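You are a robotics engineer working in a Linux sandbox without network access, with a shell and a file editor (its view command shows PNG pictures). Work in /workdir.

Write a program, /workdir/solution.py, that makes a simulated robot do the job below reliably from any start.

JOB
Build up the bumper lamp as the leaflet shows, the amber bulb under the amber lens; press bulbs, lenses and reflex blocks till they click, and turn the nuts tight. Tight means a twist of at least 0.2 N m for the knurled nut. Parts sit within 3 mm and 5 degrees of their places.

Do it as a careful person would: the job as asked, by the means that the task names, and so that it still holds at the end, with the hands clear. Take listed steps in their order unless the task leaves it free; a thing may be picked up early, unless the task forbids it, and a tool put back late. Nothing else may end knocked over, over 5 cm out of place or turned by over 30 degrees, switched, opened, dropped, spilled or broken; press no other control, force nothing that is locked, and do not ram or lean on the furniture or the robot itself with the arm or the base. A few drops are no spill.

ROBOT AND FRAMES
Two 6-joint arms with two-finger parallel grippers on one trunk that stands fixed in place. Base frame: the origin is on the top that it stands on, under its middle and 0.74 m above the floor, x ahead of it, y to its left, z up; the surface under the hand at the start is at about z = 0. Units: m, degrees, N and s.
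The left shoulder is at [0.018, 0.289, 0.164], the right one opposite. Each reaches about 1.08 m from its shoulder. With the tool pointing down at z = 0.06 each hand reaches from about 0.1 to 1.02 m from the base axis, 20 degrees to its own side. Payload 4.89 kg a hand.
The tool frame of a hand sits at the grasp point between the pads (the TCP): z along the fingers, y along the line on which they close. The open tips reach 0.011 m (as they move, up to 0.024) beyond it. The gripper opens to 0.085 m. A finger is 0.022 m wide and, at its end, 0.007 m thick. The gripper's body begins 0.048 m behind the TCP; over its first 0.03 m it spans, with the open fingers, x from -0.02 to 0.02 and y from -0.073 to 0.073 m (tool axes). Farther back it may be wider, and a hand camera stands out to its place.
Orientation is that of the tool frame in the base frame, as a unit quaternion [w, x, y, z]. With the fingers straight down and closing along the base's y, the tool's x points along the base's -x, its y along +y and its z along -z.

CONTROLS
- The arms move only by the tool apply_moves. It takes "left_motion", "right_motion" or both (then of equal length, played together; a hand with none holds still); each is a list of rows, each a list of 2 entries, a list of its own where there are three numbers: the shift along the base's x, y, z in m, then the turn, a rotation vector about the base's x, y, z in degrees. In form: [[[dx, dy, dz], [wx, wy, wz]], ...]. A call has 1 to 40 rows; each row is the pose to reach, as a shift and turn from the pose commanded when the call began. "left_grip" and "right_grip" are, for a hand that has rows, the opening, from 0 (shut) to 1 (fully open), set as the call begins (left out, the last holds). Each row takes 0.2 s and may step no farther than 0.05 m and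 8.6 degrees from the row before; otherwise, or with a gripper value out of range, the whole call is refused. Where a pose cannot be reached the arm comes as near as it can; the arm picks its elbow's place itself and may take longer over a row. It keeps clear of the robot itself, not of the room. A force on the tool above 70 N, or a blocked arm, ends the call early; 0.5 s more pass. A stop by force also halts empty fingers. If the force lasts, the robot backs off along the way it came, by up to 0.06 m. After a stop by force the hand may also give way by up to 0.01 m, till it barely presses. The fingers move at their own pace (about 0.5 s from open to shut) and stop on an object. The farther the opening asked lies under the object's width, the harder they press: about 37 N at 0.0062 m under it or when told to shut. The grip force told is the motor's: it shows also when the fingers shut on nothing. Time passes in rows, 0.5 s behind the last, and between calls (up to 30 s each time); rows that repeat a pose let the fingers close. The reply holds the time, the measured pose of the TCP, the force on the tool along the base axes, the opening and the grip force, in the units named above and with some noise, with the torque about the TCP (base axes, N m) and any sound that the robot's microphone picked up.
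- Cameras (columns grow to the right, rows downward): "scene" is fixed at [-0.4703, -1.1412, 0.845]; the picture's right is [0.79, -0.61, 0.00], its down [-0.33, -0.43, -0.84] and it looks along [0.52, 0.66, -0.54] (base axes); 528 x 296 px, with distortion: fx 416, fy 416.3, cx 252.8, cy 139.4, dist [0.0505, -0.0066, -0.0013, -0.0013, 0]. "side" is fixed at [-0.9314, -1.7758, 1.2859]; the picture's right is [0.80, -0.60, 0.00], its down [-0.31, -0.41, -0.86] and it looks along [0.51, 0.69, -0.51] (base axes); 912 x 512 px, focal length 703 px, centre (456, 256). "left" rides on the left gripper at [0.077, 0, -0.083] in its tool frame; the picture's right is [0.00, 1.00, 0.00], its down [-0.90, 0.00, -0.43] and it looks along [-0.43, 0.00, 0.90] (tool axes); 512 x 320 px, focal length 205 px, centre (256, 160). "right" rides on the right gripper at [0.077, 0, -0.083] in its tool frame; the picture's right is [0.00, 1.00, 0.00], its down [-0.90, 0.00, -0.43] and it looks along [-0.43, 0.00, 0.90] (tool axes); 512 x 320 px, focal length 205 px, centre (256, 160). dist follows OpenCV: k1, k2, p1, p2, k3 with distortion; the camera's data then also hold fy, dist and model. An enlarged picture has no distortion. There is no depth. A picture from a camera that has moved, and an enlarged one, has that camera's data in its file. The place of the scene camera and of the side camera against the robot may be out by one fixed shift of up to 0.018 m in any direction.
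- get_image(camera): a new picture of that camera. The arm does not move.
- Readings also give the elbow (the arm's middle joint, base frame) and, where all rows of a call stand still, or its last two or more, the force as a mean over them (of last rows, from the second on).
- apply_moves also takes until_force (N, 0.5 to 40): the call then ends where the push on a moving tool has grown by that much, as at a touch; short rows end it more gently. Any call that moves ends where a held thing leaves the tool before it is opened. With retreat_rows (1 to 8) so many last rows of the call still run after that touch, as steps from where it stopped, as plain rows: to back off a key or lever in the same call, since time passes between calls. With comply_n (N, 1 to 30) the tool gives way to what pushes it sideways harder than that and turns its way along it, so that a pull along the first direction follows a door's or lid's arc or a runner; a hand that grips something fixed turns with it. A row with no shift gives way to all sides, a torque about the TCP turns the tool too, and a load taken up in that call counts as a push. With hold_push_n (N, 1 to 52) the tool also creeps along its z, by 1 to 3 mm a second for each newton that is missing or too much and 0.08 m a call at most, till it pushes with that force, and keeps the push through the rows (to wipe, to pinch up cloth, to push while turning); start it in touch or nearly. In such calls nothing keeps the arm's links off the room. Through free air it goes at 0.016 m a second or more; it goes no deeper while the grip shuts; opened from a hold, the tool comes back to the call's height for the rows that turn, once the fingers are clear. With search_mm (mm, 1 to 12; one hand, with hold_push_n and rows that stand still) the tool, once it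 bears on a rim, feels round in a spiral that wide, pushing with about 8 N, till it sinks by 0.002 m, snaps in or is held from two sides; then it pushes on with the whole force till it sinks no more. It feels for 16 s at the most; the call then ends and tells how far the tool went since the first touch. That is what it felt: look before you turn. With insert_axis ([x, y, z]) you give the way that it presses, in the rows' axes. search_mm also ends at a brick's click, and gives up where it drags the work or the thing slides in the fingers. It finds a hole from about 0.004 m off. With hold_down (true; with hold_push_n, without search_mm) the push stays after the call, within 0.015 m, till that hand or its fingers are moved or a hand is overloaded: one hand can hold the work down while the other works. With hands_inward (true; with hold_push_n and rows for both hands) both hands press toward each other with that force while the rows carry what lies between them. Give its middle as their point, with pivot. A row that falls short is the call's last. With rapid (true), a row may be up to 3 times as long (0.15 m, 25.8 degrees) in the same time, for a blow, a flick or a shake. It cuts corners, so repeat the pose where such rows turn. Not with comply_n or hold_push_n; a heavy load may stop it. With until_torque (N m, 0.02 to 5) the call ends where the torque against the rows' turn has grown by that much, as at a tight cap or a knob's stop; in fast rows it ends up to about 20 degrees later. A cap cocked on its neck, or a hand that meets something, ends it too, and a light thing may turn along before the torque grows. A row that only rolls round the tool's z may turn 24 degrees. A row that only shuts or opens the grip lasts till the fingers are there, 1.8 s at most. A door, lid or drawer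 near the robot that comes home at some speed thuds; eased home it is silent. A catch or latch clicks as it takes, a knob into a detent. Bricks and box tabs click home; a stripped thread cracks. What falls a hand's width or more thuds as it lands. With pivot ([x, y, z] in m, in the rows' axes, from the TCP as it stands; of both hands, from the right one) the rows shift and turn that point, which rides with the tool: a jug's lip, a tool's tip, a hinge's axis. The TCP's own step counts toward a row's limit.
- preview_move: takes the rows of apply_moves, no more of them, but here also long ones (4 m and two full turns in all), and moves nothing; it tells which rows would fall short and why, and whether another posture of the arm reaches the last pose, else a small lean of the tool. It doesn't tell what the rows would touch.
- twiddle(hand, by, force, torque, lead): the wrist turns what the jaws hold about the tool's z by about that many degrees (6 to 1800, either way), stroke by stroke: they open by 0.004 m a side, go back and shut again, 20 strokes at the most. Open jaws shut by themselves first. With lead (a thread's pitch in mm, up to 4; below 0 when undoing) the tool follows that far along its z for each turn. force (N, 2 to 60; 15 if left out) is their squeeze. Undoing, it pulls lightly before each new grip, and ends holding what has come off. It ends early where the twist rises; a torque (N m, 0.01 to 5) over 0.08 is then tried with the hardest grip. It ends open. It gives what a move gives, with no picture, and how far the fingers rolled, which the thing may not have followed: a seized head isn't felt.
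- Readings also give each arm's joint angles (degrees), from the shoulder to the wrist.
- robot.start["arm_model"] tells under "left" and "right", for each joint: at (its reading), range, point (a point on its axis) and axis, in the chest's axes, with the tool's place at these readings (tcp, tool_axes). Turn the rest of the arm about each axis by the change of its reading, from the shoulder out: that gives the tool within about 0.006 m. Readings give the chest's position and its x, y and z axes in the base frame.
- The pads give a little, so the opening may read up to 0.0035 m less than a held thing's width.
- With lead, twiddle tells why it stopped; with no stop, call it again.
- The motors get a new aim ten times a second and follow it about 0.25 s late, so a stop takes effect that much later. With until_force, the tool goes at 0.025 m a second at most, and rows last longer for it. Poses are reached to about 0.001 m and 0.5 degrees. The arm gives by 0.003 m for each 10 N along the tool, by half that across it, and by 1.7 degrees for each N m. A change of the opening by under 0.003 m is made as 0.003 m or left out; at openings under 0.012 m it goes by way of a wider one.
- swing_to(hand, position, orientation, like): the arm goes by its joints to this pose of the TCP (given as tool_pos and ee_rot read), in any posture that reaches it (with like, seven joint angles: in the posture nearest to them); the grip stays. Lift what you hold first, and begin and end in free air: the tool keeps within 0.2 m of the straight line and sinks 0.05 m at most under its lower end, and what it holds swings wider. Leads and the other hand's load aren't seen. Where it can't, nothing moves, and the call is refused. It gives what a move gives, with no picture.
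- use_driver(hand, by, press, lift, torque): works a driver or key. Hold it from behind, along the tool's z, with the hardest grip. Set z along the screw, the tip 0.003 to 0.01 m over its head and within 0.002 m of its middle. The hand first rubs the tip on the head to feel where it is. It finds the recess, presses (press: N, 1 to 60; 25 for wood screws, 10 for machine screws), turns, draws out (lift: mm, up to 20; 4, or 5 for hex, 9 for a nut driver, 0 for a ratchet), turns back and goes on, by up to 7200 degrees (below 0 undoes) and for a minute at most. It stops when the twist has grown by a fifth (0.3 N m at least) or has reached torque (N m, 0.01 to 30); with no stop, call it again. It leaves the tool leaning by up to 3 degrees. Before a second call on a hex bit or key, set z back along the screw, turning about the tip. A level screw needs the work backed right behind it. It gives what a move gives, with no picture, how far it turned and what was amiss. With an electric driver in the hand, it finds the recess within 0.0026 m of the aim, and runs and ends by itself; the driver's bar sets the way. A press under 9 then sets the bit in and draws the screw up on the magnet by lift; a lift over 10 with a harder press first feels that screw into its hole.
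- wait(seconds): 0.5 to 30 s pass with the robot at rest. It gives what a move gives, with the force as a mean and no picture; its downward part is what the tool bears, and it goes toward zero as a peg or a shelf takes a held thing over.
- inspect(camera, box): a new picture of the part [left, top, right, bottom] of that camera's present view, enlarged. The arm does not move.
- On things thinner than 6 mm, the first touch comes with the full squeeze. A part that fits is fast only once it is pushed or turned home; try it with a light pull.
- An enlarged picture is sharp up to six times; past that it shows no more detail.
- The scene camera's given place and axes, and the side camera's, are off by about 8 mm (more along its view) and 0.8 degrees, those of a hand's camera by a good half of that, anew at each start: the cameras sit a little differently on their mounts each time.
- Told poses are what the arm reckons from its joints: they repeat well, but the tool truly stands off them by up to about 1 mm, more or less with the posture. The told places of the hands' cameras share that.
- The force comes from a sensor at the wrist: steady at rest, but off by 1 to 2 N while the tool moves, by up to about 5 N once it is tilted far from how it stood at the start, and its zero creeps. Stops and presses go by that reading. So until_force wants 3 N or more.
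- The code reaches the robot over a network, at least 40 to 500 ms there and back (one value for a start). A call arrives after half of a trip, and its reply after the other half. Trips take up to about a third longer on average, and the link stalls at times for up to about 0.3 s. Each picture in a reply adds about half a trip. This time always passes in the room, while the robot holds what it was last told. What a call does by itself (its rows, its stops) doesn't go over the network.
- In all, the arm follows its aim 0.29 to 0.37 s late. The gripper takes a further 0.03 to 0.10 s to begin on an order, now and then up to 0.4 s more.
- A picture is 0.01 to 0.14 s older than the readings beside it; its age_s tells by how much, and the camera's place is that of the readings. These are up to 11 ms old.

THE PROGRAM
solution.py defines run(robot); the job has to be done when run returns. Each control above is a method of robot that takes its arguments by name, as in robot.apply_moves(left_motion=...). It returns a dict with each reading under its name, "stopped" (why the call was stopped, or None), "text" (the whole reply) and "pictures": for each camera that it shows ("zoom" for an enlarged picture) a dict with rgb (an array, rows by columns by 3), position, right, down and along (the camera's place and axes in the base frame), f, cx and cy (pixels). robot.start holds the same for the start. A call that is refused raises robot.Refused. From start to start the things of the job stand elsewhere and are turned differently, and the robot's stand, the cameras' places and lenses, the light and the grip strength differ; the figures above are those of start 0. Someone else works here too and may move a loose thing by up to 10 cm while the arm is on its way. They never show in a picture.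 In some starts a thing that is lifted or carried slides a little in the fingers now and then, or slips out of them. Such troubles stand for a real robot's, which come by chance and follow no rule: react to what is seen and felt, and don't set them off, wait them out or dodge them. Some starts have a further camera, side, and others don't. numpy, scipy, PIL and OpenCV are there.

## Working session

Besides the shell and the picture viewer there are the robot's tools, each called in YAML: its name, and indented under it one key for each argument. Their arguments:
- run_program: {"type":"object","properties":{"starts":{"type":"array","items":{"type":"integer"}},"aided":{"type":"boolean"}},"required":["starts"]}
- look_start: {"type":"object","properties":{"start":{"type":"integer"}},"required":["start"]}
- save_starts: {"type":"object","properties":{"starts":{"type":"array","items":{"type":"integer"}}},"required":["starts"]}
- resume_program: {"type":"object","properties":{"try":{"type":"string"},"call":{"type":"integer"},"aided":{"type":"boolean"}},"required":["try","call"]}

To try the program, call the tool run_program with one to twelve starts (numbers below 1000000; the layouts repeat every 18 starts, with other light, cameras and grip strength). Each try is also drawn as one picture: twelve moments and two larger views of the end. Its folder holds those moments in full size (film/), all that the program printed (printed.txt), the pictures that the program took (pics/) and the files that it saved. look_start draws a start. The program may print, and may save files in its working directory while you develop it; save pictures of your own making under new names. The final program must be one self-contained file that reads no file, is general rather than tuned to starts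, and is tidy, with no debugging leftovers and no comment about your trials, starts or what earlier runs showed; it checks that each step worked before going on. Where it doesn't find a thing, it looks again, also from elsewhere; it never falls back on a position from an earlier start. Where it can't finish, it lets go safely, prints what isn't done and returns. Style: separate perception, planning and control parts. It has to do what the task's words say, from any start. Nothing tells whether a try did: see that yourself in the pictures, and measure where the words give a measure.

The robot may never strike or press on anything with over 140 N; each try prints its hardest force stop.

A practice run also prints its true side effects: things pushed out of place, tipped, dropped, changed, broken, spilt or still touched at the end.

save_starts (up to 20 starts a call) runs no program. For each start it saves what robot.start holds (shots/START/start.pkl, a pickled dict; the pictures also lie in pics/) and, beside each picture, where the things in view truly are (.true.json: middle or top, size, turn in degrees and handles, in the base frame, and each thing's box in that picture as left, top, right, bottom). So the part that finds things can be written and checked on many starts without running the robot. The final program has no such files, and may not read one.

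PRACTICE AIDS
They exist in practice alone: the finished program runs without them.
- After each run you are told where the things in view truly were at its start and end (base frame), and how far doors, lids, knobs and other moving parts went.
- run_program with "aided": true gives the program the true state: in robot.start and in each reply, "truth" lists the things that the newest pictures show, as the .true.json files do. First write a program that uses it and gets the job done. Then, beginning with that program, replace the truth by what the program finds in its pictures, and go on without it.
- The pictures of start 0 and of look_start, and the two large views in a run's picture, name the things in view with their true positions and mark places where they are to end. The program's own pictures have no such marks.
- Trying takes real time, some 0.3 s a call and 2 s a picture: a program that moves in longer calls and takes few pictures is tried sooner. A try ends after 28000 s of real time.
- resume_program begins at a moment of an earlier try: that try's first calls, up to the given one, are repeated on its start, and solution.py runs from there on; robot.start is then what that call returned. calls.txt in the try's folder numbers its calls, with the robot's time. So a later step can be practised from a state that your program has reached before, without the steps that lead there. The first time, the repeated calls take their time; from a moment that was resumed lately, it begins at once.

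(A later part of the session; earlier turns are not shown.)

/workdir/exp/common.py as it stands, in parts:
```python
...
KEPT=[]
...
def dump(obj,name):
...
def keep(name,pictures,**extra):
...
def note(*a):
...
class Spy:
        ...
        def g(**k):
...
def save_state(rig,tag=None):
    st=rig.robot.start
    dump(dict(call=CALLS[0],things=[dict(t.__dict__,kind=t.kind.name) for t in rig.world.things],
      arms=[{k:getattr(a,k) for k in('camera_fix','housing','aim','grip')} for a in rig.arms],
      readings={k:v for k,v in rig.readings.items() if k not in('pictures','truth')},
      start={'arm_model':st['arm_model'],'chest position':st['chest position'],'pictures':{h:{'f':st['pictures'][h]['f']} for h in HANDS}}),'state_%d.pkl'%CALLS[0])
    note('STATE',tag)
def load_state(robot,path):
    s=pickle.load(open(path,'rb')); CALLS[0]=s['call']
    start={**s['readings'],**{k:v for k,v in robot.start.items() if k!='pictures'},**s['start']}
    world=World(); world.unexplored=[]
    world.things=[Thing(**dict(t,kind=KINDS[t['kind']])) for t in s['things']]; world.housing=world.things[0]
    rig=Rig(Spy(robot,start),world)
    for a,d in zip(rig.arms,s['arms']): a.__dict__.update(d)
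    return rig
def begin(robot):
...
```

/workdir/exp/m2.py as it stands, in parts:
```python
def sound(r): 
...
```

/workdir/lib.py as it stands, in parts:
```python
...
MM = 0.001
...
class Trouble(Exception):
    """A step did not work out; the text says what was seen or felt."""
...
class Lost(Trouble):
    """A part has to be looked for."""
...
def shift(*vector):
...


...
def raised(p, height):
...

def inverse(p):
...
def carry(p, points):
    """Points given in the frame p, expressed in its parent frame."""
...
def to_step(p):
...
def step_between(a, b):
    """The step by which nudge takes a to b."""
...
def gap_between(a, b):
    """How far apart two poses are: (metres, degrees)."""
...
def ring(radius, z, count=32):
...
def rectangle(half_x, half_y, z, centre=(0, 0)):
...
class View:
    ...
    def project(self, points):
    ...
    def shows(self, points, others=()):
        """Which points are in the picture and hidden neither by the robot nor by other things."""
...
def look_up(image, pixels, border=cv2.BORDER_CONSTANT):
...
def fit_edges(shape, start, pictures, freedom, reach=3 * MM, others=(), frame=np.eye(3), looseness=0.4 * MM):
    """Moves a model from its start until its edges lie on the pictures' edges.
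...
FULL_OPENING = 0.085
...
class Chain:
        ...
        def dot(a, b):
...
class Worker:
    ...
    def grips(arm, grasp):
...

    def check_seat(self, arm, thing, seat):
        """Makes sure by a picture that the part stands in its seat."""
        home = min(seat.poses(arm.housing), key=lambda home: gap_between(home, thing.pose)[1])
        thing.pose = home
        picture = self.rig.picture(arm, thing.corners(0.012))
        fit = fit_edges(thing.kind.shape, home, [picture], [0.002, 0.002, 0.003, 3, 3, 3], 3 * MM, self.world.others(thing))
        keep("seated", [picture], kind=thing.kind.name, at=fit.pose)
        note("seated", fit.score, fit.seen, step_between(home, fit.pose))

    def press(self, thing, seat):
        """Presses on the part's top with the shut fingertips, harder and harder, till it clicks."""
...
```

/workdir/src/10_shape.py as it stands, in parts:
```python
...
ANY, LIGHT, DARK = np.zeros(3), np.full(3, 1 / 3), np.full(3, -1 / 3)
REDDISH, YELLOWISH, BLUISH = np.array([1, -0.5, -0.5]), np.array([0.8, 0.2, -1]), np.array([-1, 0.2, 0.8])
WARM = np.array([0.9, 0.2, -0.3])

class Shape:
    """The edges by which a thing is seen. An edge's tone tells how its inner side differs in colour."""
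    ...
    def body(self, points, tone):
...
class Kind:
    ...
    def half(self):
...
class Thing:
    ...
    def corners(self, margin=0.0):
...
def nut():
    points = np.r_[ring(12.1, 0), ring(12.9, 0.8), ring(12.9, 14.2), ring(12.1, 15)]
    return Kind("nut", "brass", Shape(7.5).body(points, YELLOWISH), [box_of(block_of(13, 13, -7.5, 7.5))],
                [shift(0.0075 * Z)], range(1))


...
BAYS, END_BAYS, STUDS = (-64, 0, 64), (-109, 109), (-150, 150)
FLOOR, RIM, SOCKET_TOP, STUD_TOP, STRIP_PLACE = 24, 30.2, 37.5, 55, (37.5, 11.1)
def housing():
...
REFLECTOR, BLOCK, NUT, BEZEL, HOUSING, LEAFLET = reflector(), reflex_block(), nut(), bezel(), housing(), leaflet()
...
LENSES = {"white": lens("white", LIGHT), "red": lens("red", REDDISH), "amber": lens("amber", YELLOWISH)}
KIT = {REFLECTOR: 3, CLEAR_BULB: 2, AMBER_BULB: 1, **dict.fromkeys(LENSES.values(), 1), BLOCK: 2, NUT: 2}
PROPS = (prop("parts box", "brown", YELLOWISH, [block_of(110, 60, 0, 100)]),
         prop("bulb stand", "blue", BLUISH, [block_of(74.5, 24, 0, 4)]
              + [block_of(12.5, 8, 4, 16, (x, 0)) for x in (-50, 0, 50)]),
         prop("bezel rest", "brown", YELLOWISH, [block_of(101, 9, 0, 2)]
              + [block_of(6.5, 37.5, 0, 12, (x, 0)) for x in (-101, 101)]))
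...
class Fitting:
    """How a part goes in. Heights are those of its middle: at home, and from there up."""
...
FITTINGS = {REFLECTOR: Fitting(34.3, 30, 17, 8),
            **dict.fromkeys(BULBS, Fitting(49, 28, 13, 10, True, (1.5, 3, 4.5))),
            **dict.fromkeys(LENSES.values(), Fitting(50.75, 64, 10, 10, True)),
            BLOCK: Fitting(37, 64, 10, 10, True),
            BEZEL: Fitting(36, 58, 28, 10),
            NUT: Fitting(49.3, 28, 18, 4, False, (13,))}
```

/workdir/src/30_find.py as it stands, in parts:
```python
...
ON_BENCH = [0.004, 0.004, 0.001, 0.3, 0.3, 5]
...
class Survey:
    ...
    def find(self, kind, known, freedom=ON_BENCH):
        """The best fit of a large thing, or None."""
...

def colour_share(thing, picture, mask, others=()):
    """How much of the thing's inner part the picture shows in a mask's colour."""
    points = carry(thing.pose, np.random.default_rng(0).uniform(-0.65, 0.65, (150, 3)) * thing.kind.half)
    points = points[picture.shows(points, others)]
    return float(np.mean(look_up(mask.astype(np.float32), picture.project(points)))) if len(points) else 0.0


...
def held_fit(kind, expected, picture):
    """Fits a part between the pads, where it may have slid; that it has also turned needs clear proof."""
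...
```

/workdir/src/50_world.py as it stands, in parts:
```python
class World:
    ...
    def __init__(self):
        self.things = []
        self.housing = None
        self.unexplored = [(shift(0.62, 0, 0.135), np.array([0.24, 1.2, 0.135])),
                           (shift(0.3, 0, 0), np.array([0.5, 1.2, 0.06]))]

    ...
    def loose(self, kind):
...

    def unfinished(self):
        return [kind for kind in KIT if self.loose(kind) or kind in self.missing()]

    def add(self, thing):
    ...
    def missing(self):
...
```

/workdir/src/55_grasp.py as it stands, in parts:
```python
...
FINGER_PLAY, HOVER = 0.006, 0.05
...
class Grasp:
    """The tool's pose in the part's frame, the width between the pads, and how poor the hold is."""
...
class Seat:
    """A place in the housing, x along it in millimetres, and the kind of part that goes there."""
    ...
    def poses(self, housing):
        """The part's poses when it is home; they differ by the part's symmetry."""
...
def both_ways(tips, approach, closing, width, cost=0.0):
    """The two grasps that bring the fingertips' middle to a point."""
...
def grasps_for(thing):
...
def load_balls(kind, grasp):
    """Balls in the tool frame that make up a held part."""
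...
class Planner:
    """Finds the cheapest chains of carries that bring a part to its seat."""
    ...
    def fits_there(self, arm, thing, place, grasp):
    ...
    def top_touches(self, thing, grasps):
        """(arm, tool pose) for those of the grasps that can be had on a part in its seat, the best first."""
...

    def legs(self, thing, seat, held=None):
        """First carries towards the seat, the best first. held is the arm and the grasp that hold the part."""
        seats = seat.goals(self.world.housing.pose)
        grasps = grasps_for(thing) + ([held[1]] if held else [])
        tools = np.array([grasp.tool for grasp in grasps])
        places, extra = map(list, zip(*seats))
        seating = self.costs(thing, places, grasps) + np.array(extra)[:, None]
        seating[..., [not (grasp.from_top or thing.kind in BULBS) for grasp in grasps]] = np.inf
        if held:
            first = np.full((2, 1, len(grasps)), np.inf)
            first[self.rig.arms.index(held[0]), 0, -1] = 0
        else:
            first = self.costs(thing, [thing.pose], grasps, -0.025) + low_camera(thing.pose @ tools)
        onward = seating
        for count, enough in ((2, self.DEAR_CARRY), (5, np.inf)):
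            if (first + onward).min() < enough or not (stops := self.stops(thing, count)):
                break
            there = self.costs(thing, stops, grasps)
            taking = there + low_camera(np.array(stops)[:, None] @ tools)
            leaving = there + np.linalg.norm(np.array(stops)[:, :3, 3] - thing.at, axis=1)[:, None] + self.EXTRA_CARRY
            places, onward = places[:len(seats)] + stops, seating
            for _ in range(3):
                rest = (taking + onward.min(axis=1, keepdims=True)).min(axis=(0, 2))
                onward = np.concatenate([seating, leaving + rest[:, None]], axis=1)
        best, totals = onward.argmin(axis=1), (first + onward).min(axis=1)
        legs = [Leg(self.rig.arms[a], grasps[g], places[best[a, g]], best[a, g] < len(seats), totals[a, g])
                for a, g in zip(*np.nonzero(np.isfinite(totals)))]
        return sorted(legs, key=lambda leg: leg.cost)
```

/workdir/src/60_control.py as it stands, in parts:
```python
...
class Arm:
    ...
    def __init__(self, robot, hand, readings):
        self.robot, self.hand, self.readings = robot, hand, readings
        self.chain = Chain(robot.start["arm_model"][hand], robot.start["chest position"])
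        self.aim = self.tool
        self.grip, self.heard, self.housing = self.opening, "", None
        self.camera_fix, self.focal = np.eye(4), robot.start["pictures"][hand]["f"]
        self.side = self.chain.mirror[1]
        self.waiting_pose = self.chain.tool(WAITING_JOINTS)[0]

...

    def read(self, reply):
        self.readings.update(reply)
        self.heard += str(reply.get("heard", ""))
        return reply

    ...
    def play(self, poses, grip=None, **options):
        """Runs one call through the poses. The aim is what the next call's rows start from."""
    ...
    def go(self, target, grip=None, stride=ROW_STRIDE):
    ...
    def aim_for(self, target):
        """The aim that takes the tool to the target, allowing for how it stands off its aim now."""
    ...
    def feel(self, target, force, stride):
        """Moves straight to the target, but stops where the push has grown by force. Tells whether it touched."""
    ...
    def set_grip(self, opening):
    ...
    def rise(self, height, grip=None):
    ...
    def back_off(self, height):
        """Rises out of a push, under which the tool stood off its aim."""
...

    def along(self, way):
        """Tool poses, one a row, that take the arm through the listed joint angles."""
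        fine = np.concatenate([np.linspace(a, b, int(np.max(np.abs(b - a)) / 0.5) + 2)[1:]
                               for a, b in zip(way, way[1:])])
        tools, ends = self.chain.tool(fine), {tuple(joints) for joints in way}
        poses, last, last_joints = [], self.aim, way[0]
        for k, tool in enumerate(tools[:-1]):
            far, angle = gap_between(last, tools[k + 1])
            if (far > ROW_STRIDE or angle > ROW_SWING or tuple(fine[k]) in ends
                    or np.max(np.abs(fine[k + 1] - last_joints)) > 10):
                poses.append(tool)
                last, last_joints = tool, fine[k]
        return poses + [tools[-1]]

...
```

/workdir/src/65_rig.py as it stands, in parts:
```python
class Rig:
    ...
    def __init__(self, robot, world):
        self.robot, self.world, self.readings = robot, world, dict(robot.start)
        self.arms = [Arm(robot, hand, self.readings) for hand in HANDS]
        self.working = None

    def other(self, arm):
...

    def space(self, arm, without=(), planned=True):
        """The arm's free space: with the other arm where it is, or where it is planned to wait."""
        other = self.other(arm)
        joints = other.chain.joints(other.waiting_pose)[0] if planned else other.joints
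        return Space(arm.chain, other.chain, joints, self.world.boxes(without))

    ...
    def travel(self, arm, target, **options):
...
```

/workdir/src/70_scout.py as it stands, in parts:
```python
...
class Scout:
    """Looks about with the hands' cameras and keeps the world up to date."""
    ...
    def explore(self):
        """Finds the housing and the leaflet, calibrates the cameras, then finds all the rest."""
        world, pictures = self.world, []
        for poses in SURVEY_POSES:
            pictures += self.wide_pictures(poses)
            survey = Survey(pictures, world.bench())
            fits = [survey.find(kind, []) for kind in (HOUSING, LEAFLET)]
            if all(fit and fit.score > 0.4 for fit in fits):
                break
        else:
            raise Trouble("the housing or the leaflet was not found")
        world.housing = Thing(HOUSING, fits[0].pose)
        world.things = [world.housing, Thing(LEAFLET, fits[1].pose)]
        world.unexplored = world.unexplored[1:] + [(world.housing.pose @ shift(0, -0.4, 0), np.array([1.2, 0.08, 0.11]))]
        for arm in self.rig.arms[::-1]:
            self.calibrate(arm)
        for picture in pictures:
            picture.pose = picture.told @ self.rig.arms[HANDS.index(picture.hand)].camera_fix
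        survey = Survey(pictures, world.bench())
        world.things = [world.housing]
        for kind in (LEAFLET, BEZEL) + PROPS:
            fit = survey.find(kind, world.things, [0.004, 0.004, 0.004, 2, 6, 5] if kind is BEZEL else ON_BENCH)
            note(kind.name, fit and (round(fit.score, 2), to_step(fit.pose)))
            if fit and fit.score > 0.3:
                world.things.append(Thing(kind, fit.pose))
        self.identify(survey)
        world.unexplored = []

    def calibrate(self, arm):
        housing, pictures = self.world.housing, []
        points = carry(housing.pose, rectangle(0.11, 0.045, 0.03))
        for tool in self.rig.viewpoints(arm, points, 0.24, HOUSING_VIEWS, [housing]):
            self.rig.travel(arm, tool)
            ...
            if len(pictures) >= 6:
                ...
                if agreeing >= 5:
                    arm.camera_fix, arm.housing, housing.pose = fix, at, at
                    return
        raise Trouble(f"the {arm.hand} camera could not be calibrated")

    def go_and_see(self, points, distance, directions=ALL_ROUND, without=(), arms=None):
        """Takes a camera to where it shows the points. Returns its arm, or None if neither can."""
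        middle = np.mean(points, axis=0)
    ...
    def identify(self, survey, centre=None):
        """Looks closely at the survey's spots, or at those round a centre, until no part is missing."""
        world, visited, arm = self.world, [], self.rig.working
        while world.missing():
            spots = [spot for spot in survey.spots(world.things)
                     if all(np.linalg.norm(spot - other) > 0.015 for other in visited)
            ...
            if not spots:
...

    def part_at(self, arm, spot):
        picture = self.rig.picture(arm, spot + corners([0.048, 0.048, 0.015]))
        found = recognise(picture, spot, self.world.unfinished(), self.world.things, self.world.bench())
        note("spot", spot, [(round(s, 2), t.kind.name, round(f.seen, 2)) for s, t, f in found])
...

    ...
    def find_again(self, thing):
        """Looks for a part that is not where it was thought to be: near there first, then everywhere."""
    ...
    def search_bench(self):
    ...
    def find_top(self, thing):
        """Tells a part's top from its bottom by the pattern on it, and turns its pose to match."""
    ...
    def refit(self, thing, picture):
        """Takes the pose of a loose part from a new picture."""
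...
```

```bash
cd /workdir && python3 - <<'E'
def sub(p,*pairs):
    s=open(p).read()
    for a,b in pairs:
        assert s.count(a)==1,(p,a,s.count(a))
        s=s.replace(a,b)
    open(p,'w').write(s)
sub('src/10_shape.py',
 ('np.array([0.8, 0.2, -1]), np.array([-1, 0.2, 0.8])\nWARM = np.array([0.9, 0.2, -0.3])','np.array([0.3, 0.7, -1]), np.array([-1, 0.2, 0.8])\nWARM, BRASSY = np.array([0.9, 0.2, -0.3]), np.array([0, 1.5, -1.5])'),
 ('Shape(7.5).body(points, YELLOWISH)','Shape(7.5).body(points, BRASSY)'),
 ('BLOCK: 2, NUT: 2}','BLOCK: 2, BEZEL: 1, NUT: 2}'),
 ('Fitting(49.3, 28, 18, 4, False, (13,))','Fitting(49.3, 30, 18, 5, False, (7,))'))
sub('src/50_world.py',
 ('''    def unfinished(self):
        return [kind for kind in KIT if self.loose(kind) or kind in self.missing()]
''','''    def small_kinds(self):
        """The kinds of small parts that may still lie about."""
        return [kind for kind in KIT if kind is not BEZEL and (self.loose(kind) or kind in self.missing())]
'''))
sub('src/30_find.py',
 ('''def colour_share(''','''def strip_colours(pictures, housing):
    """The colours of the three strips that mark the bays, in the bays' order."""
    shades = []
    for x in BAYS:
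        points = carry(housing, (rectangle(15, 2, STRIP_PLACE[1], (x, STRIP_PLACE[0]))) * MM)
        seen = [look_up(p.smooth, p.project(points))[p.shows(points, [Thing(HOUSING, shift(-MM * Z) @ housing)])]
                for p in pictures]
        shades.append(np.median(np.concatenate(seen), axis=0))
    red, green, blue = np.transpose(shades)
    white = np.argmax(blue / red)
    amber = np.argmax(np.where(np.arange(3) == white, 0, green / red))
    return ["white" if k == white else "amber" if k == amber else "red" for k in range(3)]


def colour_share('''))
sub('src/55_grasp.py',
 ('''    def legs(self, thing, seat, held=None):
        """First carries towards the seat, the best first. held is the arm and the grasp that hold the part."""''',
  '''    def legs(self, thing, seat, held=None, by_bench=False):
        """First carries towards the seat, the best first. held is the arm and the grasp that hold the part."""'''),
 ('''            first[self.rig.arms.index(held[0]), 0, -1] = 0
''','''            first[self.rig.arms.index(held[0]), 0, -1] = 0
            seating[..., -1] += np.inf if by_bench else 0
'''))
sub('src/60_control.py',
 ('self.grip, self.heard, self.housing = self.opening, "", None','self.grip, self.housing = self.opening, None'),
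 ('''        self.heard += str(reply.get("heard", ""))
''','''        self.readings["sounds"] += str(reply.get("heard", "")) + " "
'''),
 ('''    def along(self, way):''','''    def twiddle(self, **options):
        reply = self.read(self.robot.twiddle(hand=self.hand, **options))
        self.aim, self.grip = self.tool, self.opening
        return reply

    def along(self, way):'''))
sub('src/65_rig.py',
 ('robot, world, dict(robot.start)','robot, world, dict(robot.start, sounds="")'),
 ('''    def space(self''','''    def heard(self, sound):
        """How often the microphone has picked up that sound."""
        return self.readings["sounds"].count(sound)

    def space(self'''))
sub('src/70_scout.py',
 ('''        for kind in (LEAFLET, BEZEL) + PROPS:
            fit = survey.find(kind, world.things, [0.004, 0.004, 0.004, 2, 6, 5] if kind is BEZEL else ON_BENCH)
            note(kind.name, fit and (round(fit.score, 2), to_step(fit.pose)))
            if fit and fit.score > 0.3:
                world.things.append(Thing(kind, fit.pose))
        self.identify(survey)
        world.unexplored = []
''','''        for kind in (LEAFLET, BEZEL) + PROPS:
            self.add_large(survey, kind)
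        self.identify(survey)
        world.unexplored = []

    def add_large(self, survey, kind):
        fit = survey.find(kind, self.world.things, [0.004, 0.004, 0.004, 2, 6, 5] if kind is BEZEL else ON_BENCH)
        note(kind.name, fit and (round(fit.score, 2), to_step(fit.pose)))
        if fit and fit.score > 0.3:
            self.world.things.append(Thing(kind, fit.pose))
'''),
 ('''                    arm.camera_fix, arm.housing, housing.pose = fix, at, at
''','''                    arm.camera_fix, arm.housing, housing.pose = fix, at, at
                    for picture in pictures:
                        picture.pose = picture.told @ fix
                    self.world.bay_colours = strip_colours(pictures, at)
                    note(self.world.bay_colours)
'''),
 ('''        while world.missing():
            spots''','''        if BEZEL in world.missing():
            self.add_large(survey, BEZEL)
        while set(world.missing()) - {BEZEL}:
            spots'''),
 ('self.world.unfinished()','self.world.small_kinds()'))
sub('src/50_world.py',('        self.housing = None\n','        self.housing, self.bay_colours = None, []\n'))
sub('exp/common.py',
 ("      readings=","      colours=rig.world.bay_colours,readings="),
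 ("world.unexplored=[]\n","world.unexplored=[]; world.bay_colours=s.get('colours',['white','red','amber'])\n"))
E
cat > src/80_work.py <<'E'


FIRM_SQUEEZE = 0.0065
NUT_TORQUE, THREAD_PITCH = 0.32, 1.0


class Worker:
    """Takes parts, carries them and makes them fast."""

    def __init__(self, rig, scout):
        self.rig, self.world, self.scout, self.planner = rig, rig.world, scout, Planner(rig)
        self.held = None  # the arm, the thing and the grasp

    def bring(self, seat, by_bench=False):
        """Brings a part of the seat's kind into the seat, by way of the bench where it has to be taken anew."""
        for _ in range(10):
            thing, legs = self.choose(seat, by_bench)
            for leg in legs[:12]:
                try:
                    note("leg", thing.kind.name, leg.arm.hand, leg.final, leg.cost, leg.grasp.tool, leg.place)
                    if (self.held or self.take(thing, leg)) and self.deliver(leg, seat):
                        return thing
                    break
                except NoWay as trouble:
                    note(trouble)
                    if self.held:
                        by_bench = True
                        break
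            else:
                raise Trouble(f"no way was found to bring the {thing.kind.name} to its seat")
        raise Trouble(f"the {seat.kind.name} did not get to its seat")

    def choose(self, seat, by_bench):
        """The part that is easiest to bring, and the ways to begin."""
        if self.held:
            arm, thing, grasp = self.held
            return thing, self.planner.legs(thing, seat, (arm, grasp), by_bench)
        options = []
        for thing in sorted(self.world.loose(seat.kind), key=lambda t: np.linalg.norm(t.at - self.world.housing.at)):
            if thing.kind.pattern and not thing.top_known:
                self.scout.find_top(thing)
            options.append((thing, self.planner.legs(thing, seat)))
            if options[-1][1] and options[-1][1][0].final:
                return options[-1]
        return min(options, key=lambda option: option[1][0].cost if option[1] else np.inf)

    def take(self, thing, leg):
        """Looks at the part from just above it and grips it. False if it lies otherwise than planned for."""
        arm, planned = leg.arm, thing.pose @ leg.grasp.tool
        opening = min(FULL_OPENING, leg.grasp.width + 2 * FINGER_PLAY)
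        self.rig.travel(arm, raised(planned, HOVER), grip=opening, onward=[planned])
        self.scout.refit(thing, self.rig.picture(arm, thing.corners(0.01)))
        grasp = min(grasps_for(thing), key=lambda g: np.dot(gap_between(thing.pose @ g.tool, planned), [1, 0.001]))
        target = thing.pose @ grasp.tool
        far, angle = gap_between(target, planned)
        if far > 0.004 or angle > 6:
            return False
        arm.go(arm.aim_for(raised(target, 0.035)))
        touched = arm.feel(target, 6, 0.005)
        note("down", touched, step_between(target, arm.tool))
        if touched and arm.tool[2, 3] > target[2, 3] + 0.003:
            arm.rise(HOVER)
            raise Lost(thing, "could not be reached: the fingers met something")
        arm.set_grip(max(0.0, grasp.width - FIRM_SQUEEZE))
        note("shut", arm.opening, grasp.width)
        if not arm.grips(grasp.width):
            arm.set_grip(opening)
            arm.rise(HOVER)
            raise Lost(thing, "was not gripped as planned")
        self.held = arm, thing, Grasp(grasp.tool, grasp.width)
        arm.rise(HOVER)
        return True

    def check_hold(self):
        """Keeps track of the held part, and tells if it is no longer between the pads."""
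        arm, thing, grasp = self.held
        thing.pose = arm.tool @ inverse(grasp.tool)
        if not arm.grips(grasp.width):
            self.held, thing.top_known = None, False
            arm.set_grip(min(FULL_OPENING, grasp.width + 2 * FINGER_PLAY))
            arm.rise(HOVER)
            raise Lost(thing, "slipped out of the fingers")

    def deliver(self, leg, seat):
        """Carries the held part to the leg's place and leaves it there. True once it is in its seat."""
        arm, thing, grasp = self.held
        place, height = leg.place, HOVER
        if leg.final:
            place = arm.housing @ inverse(self.world.housing.pose) @ place
            height = seat.poses(arm.housing)[0][2, 3] + FITTINGS[thing.kind].hover * MM - place[2, 3]
        self.rig.travel(arm, raised(place @ grasp.tool, height), load=load_balls(thing.kind, grasp), without=[thing])
        if leg.final:
            return self.insert(place, height)
        self.look_in_hand()
        self.set_down(place)
        return False

    def look_in_hand(self):
        """Measures how the part sits between the pads."""
        self.check_hold()
        arm, thing, grasp = self.held
        picture = self.rig.picture(arm, thing.corners(0.01))
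        fit = held_fit(thing.kind, thing.pose, picture)
        keep("held", [picture], kind=thing.kind.name, at=fit.pose, start=thing.pose, housing=arm.housing)
        note("in hand", fit.score, fit.seen, inverse(arm.tool) @ fit.pose @ grasp.tool)
        if fit.score > 0.5:
            thing.pose, grasp.tool = fit.pose, inverse(fit.pose) @ arm.tool

    def set_down(self, place):
        arm, thing, grasp = self.held
        target = place @ grasp.tool
        arm.go(arm.aim_for(raised(target, 0.04)))
        touched = arm.feel(raised(target, 0.008), 4, 0.005) or arm.feel(raised(target, -0.004), 4, 0.002)
        note("set down", touched, step_between(target, arm.tool))
        self.check_hold()
        if arm.tool[2, 3] > target[2, 3] + 0.006:
            self.world.unexplored.append((place, np.full(3, 0.03)))
            arm.rise(HOVER)
            raise Trouble("something lies where the part was to be set down")
        self.let_go(place, 2 * FINGER_PLAY)

    def let_go(self, place, play):
        arm, thing, grasp = self.held
        self.held, thing.pose = None, place
        arm.set_grip(min(FULL_OPENING, grasp.width + play))
        arm.rise(HOVER)

    def insert(self, place, hover):
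        """Lowers the held part into its seat; where it catches, looks again and then feels for the way in."""
        arm, thing, grasp = self.held
        fitting = FITTINGS[thing.kind]
        entry = hover - (fitting.hover - fitting.entry) * MM
        for attempt in range(4):
            self.look_in_hand()
            target = place @ grasp.tool
            if not self.planner.fits_there(arm, thing, place, grasp):
                return False

            def is_in():
                return arm.tool[2, 3] < target[2, 3] + 0.003

            arm.go(arm.aim_for(raised(target, hover)))
            caught = hover - entry > 0.02 and arm.feel(raised(target, entry), fitting.push, 0.005)
            if not caught:
                arm.go(arm.aim_for(raised(target, entry)))
                note("entry", step_between(target, arm.tool))
                for _ in range(2):
                    if not is_in():
                        arm.feel(raised(target, -0.002), fitting.push, 0.001)
                        note("pushed", step_between(target, arm.tool), arm.force)
                if attempt and not is_in():
                    arm.play([arm.aim] * 2, hold_push_n=fitting.push + 2, search_mm=3, insert_axis=[0, 0, -1])
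                    note("searched", step_between(target, arm.tool))
            note("inserted", caught, step_between(target, arm.tool))
            self.check_hold()
            if is_in():
                if thing.kind is not NUT:
                    self.let_go(thing.pose, 0.008)
                return True
            arm.back_off(target[2, 3] + hover - arm.tool[2, 3])
        raise Trouble(f"the {thing.kind.name} would not go into its seat")

    def fasten(self, thing, seat):
        """Makes a part that was brought to its seat fast there, and makes sure of it."""
        if thing.kind is NUT:
            self.screw_down()
        if FITTINGS[thing.kind].clicks:
            self.press(thing, seat)
        else:
            self.scout.check_seat(self.rig.working, thing, seat)
        thing.fitted = True

    def screw_down(self):
        """Turns the held nut down its stud till it is tight."""
        (arm, thing, _), self.held = self.held, None
        rolled, tight = 0.0, False
        while not tight and rolled < 4000:
            reply = arm.twiddle(by=900, force=15, torque=NUT_TORQUE, lead=THREAD_PITCH)
            note("twiddle", reply["stopped"], reply["fingers rolled"], arm.tool)
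            rolled += max(300.0, abs(reply["fingers rolled"]))
            tight = "torque asked for" in str(reply["stopped"])
        arm.rise(HOVER)
        if not tight:
            raise Lost(thing, "did not come tight")

    def press(self, thing, seat):
        """Presses on the part's top with the shut fingertips, harder and harder, till it clicks."""
        snaps = self.rig.heard("snap")
        thing.pose = seat.poses(self.world.housing.pose)[0]
        grasps = [grasp for closing in ring(1, 0, 8)[:4] for grasp in both_ways(thing.kind.half[2] * Z, -Z, closing, 0.0)]
        arm, tool = self.reach(self.planner.top_touches(thing, grasps), 0.0)
        self.scout.check_seat(arm, thing, seat)
        arm.go(arm.aim_for(raised(tool, 0.014)))
        arm.feel(raised(tool, -0.004), 4, 0.0015)
        note("touch", step_between(tool, arm.tool))
        if -0.003 < arm.tool[2, 3] - tool[2, 3] < 0.0045:
            for force in (25, 40):
                if self.rig.heard("snap") == snaps:
                    arm.feel(raised(tool, -0.02), force, 0.001)
                    note("press", force, step_between(tool, arm.tool), self.rig.heard("snap") - snaps)
            if self.rig.heard("snap") == snaps:
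                arm.play([arm.aim] * 15, hold_push_n=52)
                note("press", 52, step_between(tool, arm.tool), self.rig.heard("snap") - snaps)
        arm.back_off(HOVER)
        if self.rig.heard("snap") == snaps:
            raise Lost(thing, "did not click")

    def reach(self, touches, grip):
        """Takes an arm to above the first of the tool poses that it can get to."""
        for arm, tool in touches:
            tool = arm.housing @ inverse(self.world.housing.pose) @ tool
            try:
                self.rig.travel(arm, raised(tool, 0.04), grip=grip)
                return arm, tool
            except NoWay:
                continue
        raise Trouble("the seat cannot be reached from above")
E
cat > src/90_job.py <<'E'


# ======================================================================================
# The job
# ======================================================================================

def seats_in_order(bay_colours):
    """The leaflet's steps: reflectors, bulbs, lenses, reflex blocks, bezel, nuts."""
    bays = list(zip(BAYS, bay_colours))
    return ([Seat(REFLECTOR, x) for x in BAYS]
            + [Seat(AMBER_BULB if colour == "amber" else CLEAR_BULB, x) for x, colour in bays]
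            + [Seat(LENSES[colour], x) for x, colour in bays]
            + [Seat(BLOCK, x) for x in END_BAYS] + [Seat(BEZEL, 0)] + [Seat(NUT, x) for x in STUDS])


class Job:
    def __init__(self, rig):
        self.rig, self.world, self.scout = rig, rig.world, Scout(rig)
        self.worker = Worker(rig, self.scout)

    def fill(self, seat):
        """Fits a part into the seat, mending what goes wrong on the way."""
        lost, by_bench = None, False
        for _ in range(7):
            try:
                if self.worker.held:
                    self.worker.check_hold()
                if lost:
                    lost, thing = None, lost
                    self.scout.find_again(thing)
                if not self.world.loose(seat.kind):
                    self.scout.search_bench()
                if not self.world.loose(seat.kind):
                    raise Trouble(f"no {seat.kind.name} was found")
                return self.worker.fasten(self.worker.bring(seat, by_bench), seat)
            except Trouble as trouble:
                print(f"While fitting the {seat.kind.name}: {trouble}.")
                note("TROUBLE", trouble)
                lost = trouble.thing if isinstance(trouble, Lost) else None
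                by_bench = "would not go" in str(trouble)
        raise Trouble(f"the {seat.kind.name} could not be fitted")
E
python3 - <<'E'
def sub(p,*pairs):
    s=open(p).read()
    for a,b in pairs:
        assert s.count(a)==1,(p,a,s.count(a))
        s=s.replace(a,b)
    open(p,'w').write(s)
sub('/workdir/src/60_control.py',('''    def read(self, reply):''','''    def grips(self, width):
        return -0.004 < self.opening - width < 0.003 and self.readings[self.hand + "_finger_force"] > 5

    def read(self, reply):'''))
open('/workdir/src/70_scout.py','a').write('''
    def check_seat(self, arm, thing, seat):
        """Makes sure by a picture that the part stands in its seat."""
        thing.pose = home = min(seat.poses(arm.housing), key=lambda home: gap_between(home, thing.pose)[1])
        picture = self.rig.picture(arm, thing.corners(0.012))
        others = [other for other in self.world.others(thing) if other.fitted or other.kind is HOUSING]
        fit = fit_edges(thing.kind.shape, home, [picture], [0.002, 0.002, 0.003, 3, 3, 3], 3 * MM, others)
        keep("seated", [picture], kind=thing.kind.name, at=fit.pose, start=home, known=[(t.kind.name, t.pose) for t in others])
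        note("seated", fit.score, fit.seen, step_between(home, fit.pose))
''')
E
cat > exp/full.py <<'E'
def carry_on(rig):
    job=Job(rig); w=rig.world
    for seat in seats_in_order(w.bay_colours)[sum(t.fitted for t in w.things):]:
        note('=====',seat.kind.name,seat.x); job.fill(seat); save_state(rig)
    note('DONE',rig.readings['sounds'].split())
def run(robot):
    try:
        rig=begin(robot); Scout(rig).explore(); save_state(rig); carry_on(rig)
    except Trouble as e: note('GAVE UP',e); print('GAVE UP',e)
    finally: dump(KEPT,'kept.pkl')
E
python3 build.py exp/common.py exp/full.py; grep -o "fingers rolled.\{20\}" runs/019_start7/log.txt | head -2; grep twiddle -A0 runs/019_start7/calls.txt; grep -o "chest pos.*" runs/019_start7/log.txt | head -1
```

```text
fingers rolled', 'strokes', 'truth
fingers rolled', 'strokes', 'truth
461 1130.2 s twiddle
--
463 1195.8 s twiddle
--
465 1240.6 s twiddle
chest position', 'chest axes', 'fingers rolled', 'strokes', 'truth', 'pictures'])
```

run_program:
  starts: [0,1,2,3]
  aided: true

```text
start 0: the program ran to its end; ended at 1301 s after 542 calls; force stops 0; side effects: none; picture: runs/020_start0/film.png
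truly, at the start (base frame, m): chrome reflector middle [0.157, 0.263, 0.01], turned -166.0 degrees; chrome reflector middle [0.413, 0.12, 0.01], turned 53.0 degrees; lamp bezel middle [0.401, -0.132, 0.015], turned 93.0 degrees; amber bulb middle [0.123, 0.023, 0.01], turned -84.0 degrees; clear bulb middle [0.092, -0.191, 0.01], turned 85.0 degrees; clear bulb middle [0.397, 0.294, 0.01], turned -18.0 degrees; amber lamp lens middle [0.261, -0.672, 0.022], turned 151.0 degrees; red lamp lens middle [0.451, -0.424, 0.022], turned 88.0 degrees; white lamp lens middle [0.089, -0.272, 0.022], turned -62.0 degrees; red reflex block middle [0.493, -0.612, 0.013], turned 158.0 degrees; red reflex block middle [0.062, -0.575, 0.013], turned -34.0 degrees; knurled nut middle [0.29, -0.399, 0.008], turned 87.0 degrees; knurled nut middle [0.262, -0.556, 0.008], turned 104.0 degrees; parts box middle [0.645, -0.67, 0.05], turned -86.0 degrees; leaflet middle [0.607, -0.153, 0.133], turned -87.0 degrees; spray can middle [0.665, 0.41, 0.1], turned -96.0 degrees
truly, at the end (base frame, m): chrome reflector middle [0.25, -0.086, 0.034], turned -90.0 degrees; lamp bezel middle [0.25, -0.149, 0.036], turned 90.0 degrees; amber bulb middle [0.25, -0.086, 0.049], turned 90.0 degrees; clear bulb middle [0.25, -0.214, 0.049], turned 90.0 degrees; clear bulb middle [0.25, -0.15, 0.049], turned 90.0 degrees; amber lamp lens middle [0.25, -0.086, 0.051], turned 90.0 degrees; red lamp lens middle [0.25, -0.15, 0.051], turned 90.0 degrees; white lamp lens middle [0.25, -0.214, 0.051], turned 90.0 degrees; red reflex block middle [0.25, -0.259, 0.037], turned -90.0 degrees; red reflex block middle [0.25, -0.041, 0.037], turned 91.0 degrees; knurled nut middle [0.25, -0.3, 0.05], turned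 24.0 degrees; knurled nut middle [0.262, -0.556, 0.008], turned 104.0 degrees
While fitting the nut: no way was found to bring the nut to its seat.
While fitting the nut: no way was found to bring the nut to its seat.
While fitting the nut: no way was found to bring the nut to its seat.
While fitting the nut: no way was found to bring the nut to its seat.
While fitting the nut: no way was found to bring the nut to its seat.
While fitting the nut: no way was found to bring the nut to its seat.
While fitting the nut: no way was found to bring the nut to its seat.
GAVE UP the nut could not be fitted

start 1: the program ran to its end; ended at 555 s after 237 calls; force stops 0; side effects: none; picture: runs/020_start1/film.png
truly, at the start (base frame, m): chrome reflector middle [0.133, 0.24, 0.01], turned 3.0 degrees; chrome reflector middle [0.437, 0.401, 0.01], turned 136.0 degrees; chrome reflector middle [0.179, 0.464, 0.01], turned 152.0 degrees; lamp bezel middle [0.415, -0.031, 0.012], turned 81.0 degrees; amber bulb middle [0.376, 0.315, 0.01], turned 174.0 degrees; clear bulb middle [0.251, 0.583, 0.01], turned -114.0 degrees; clear bulb middle [0.376, 0.493, 0.01], turned 22.0 degrees; amber lamp lens middle [0.281, -0.327, 0.022], turned 22.0 degrees; red lamp lens middle [0.088, 0.119, 0.022], turned -172.0 degrees; white lamp lens middle [0.396, -0.271, 0.022], turned 116.0 degrees; red reflex block middle [0.296, -0.107, 0.013], turned 64.0 degrees; red reflex block middle [0.183, -0.121, 0.013], turned 49.0 degrees; knurled nut middle [0.192, -0.059, 0.008], turned -108.0 degrees; knurled nut middle [0.092, -0.215, 0.008], turned 31.0 degrees; leaflet middle [0.592, 0.077, 0.133], turned -88.0 degrees; spray can middle [0.665, 0.71, 0.1], turned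 -96.0 degrees
truly, at the end (base frame, m): chrome reflector middle [0.25, 0.085, 0.034], turned 90.0 degrees; chrome reflector middle [0.25, 0.15, 0.034], turned 90.0 degrees; chrome reflector middle [0.251, 0.214, 0.034], turned 90.0 degrees; lamp bezel middle [0.415, -0.031, 0.012], turned 81.0 degrees; amber bulb middle [0.25, 0.214, 0.049], turned -88.0 degrees; clear bulb middle [0.25, 0.15, 0.049], turned -90.0 degrees; clear bulb middle [0.25, 0.086, 0.049], turned -91.0 degrees; amber lamp lens middle [0.281, -0.327, 0.022], turned 22.0 degrees; red lamp lens middle [0.088, 0.119, 0.022], turned -172.0 degrees; white lamp lens middle [0.396, -0.271, 0.022], turned 116.0 degrees; red reflex block middle [0.296, -0.107, 0.013], turned 64.0 degrees; red reflex block middle [0.183, -0.121, 0.013], turned 49.0 degrees; knurled nut middle [0.192, -0.059, 0.008], turned -108.0 degrees; knurled nut middle [0.092, -0.215, 0.008], turned 31.0 degrees; bezel rest middle [0.37, 0.15, 0.006], turned -90.0 degrees; bulb stand middle [0.315, 0.47, 0.008], turned -90.0 degrees
While fitting the white lens: no way was found to bring the white lens to its seat.
While fitting the white lens: no way was found to bring the white lens to its seat.
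While fitting the white lens: no way was found to bring the white lens to its seat.
While fitting the white lens: no way was found to bring the white lens to its seat.
While fitting the white lens: no way was found to bring the white lens to its seat.
While fitting the white lens: no way was found to bring the white lens to its seat.
While fitting the white lens: no way was found to bring the white lens to its seat.
GAVE UP the white lens could not be fitted

start 2: the program ran to its end; ended at 527 s after 239 calls; force stops 0; side effects: none; picture: runs/020_start2/film.png
truly, at the start (base frame, m): chrome reflector middle [0.216, 0.586, 0.01], turned 56.0 degrees; chrome reflector middle [0.1, 0.716, 0.01], turned -55.0 degrees; chrome reflector middle [0.401, 0.621, 0.01], turned 117.0 degrees; lamp bezel middle [0.399, 0.208, 0.018], turned -104.0 degrees; amber bulb middle [0.424, 0.416, 0.01], turned -15.0 degrees; clear bulb middle [0.143, 0.582, 0.01], turned -48.0 degrees; clear bulb middle [0.396, 0.728, 0.01], turned -17.0 degrees; amber lamp lens middle [0.202, -0.169, 0.022], turned -170.0 degrees; red lamp lens middle [0.412, -0.138, 0.022], turned -84.0 degrees; white lamp lens middle [0.143, 0.234, 0.022], turned -124.0 degrees; red reflex block middle [0.262, -0.08, 0.013], turned 123.0 degrees; red reflex block middle [0.097, 0.05, 0.013], turned 65.0 degrees; knurled nut middle [0.32, -0.051, 0.008], turned 78.0 degrees; knurled nut middle [0.256, -0.297, 0.008], turned -154.0 degrees; bezel rest middle [0.399, 0.208, 0.006], turned -104.0 degrees; spray can middle [0.665, 0.81, 0.1], turned -96.0 degrees
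truly, at the end (base frame, m): chrome reflector middle [0.25, 0.315, 0.034], turned 90.0 degrees; chrome reflector middle [0.25, 0.25, 0.034], turned -90.0 degrees; chrome reflector middle [0.251, 0.186, 0.034], turned 90.0 degrees; lamp bezel middle [0.399, 0.208, 0.018], turned -104.0 degrees; amber bulb middle [0.25, 0.314, 0.049], turned -90.0 degrees; clear bulb middle [0.25, 0.25, 0.049], turned -89.0 degrees; clear bulb middle [0.25, 0.186, 0.049], turned -88.0 degrees; amber lamp lens middle [0.202, -0.169, 0.022], turned -170.0 degrees; red lamp lens middle [0.412, -0.138, 0.022], turned -84.0 degrees; white lamp lens middle [0.143, 0.234, 0.022], turned -124.0 degrees; red reflex block middle [0.262, -0.08, 0.013], turned 123.0 degrees; red reflex block middle [0.097, 0.05, 0.013], turned 65.0 degrees; knurled nut middle [0.32, -0.051, 0.008], turned 78.0 degrees; knurled nut middle [0.256, -0.297, 0.008], turned -154.0 degrees; bezel rest middle [0.399, 0.208, 0.006], turned -104.0 degrees; bulb stand middle [0.315, 0.57, 0.008], turned -90.0 degrees
While fitting the white lens: no way was found to bring the white lens to its seat.
While fitting the white lens: no way was found to bring the white lens to its seat.
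While fitting the white lens: no way was found to bring the white lens to its seat.
While fitting the white lens: no way was found to bring the white lens to its seat.
While fitting the white lens: no way was found to bring the white lens to its seat.
While fitting the white lens: no way was found to bring the white lens to its seat.
While fitting the white lens: no way was found to bring the white lens to its seat.
GAVE UP the white lens could not be fitted

start 3: the program ran to its end; ended at 1238 s after 484 calls; force stops 0; side effects: none; picture: runs/020_start3/film.png
truly, at the start (base frame, m): chrome reflector middle [0.435, 0.647, 0.01], turned 13.0 degrees; chrome reflector middle [0.254, 0.727, 0.01], turned -81.0 degrees; chrome reflector middle [0.397, 0.502, 0.01], turned 20.0 degrees; lamp bezel middle [0.37, 0.25, 0.018], turned -90.0 degrees; amber bulb middle [0.319, 0.461, 0.01], turned 167.0 degrees; clear bulb middle [0.22, 0.528, 0.01], turned -76.0 degrees; clear bulb middle [0.332, 0.694, 0.01], turned -131.0 degrees; amber lamp lens middle [0.337, -0.154, 0.022], turned 156.0 degrees; red lamp lens middle [0.238, -0.048, 0.022], turned 72.0 degrees; white lamp lens middle [0.021, -0.193, 0.022], turned -81.0 degrees; red reflex block middle [0.265, -0.254, 0.013], turned 46.0 degrees; red reflex block middle [0.328, -0.03, 0.013], turned -86.0 degrees; knurled nut middle [0.44, 0.031, 0.008], turned -35.0 degrees; knurled nut middle [0.25, 0.027, 0.008], turned -6.0 degrees; leaflet middle [0.592, 0.18, 0.133], turned -96.0 degrees; bulb stand middle [0.315, 0.57, 0.008], turned -90.0 degrees
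truly, at the end (base frame, m): chrome reflector middle [0.251, 0.25, 0.034], turned -90.0 degrees; chrome reflector middle [0.314, 0.295, 0.018], turned -104.0 degrees; chrome reflector middle [0.25, 0.186, 0.034], turned -90.0 degrees; lamp bezel middle [0.37, 0.25, 0.018], turned -90.0 degrees; amber bulb middle [0.319, 0.461, 0.01], turned 167.0 degrees; clear bulb middle [0.22, 0.528, 0.01], turned -76.0 degrees; clear bulb middle [0.332, 0.694, 0.01], turned -131.0 degrees; amber lamp lens middle [0.337, -0.154, 0.022], turned 156.0 degrees; red lamp lens middle [0.238, -0.048, 0.022], turned 72.0 degrees; white lamp lens middle [0.021, -0.193, 0.022], turned -81.0 degrees; red reflex block middle [0.265, -0.254, 0.013], turned 46.0 degrees; red reflex block middle [0.328, -0.03, 0.013], turned -86.0 degrees; knurled nut middle [0.44, 0.031, 0.008], turned -35.0 degrees; knurled nut middle [0.25, 0.027, 0.008], turned -6.0 degrees; spray can middle [0.665, 0.81, 0.1], turned -96.0 degrees
While fitting the reflector: the left arm was stopped: stopped in row 10 (left hand): the held thing left the tool; the commanded pose is now the measured one.
While fitting the reflector: the reflector slipped out of the fingers.
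While fitting the reflector: the right arm was stopped: stopped in row 15 (right hand): the held thing left the tool; the commanded pose is now the measured one.
While fitting the reflector: the reflector slipped out of the fingers.
While fitting the reflector: no reflector was found.
While fitting the reflector: no reflector was found.
While fitting the reflector: the reflector is not where it was.
While fitting the reflector: no way was found to bring the reflector to its seat.
While fitting the reflector: no way was found to bring the reflector to its seat.
GAVE UP the reflector could not be fitted
```

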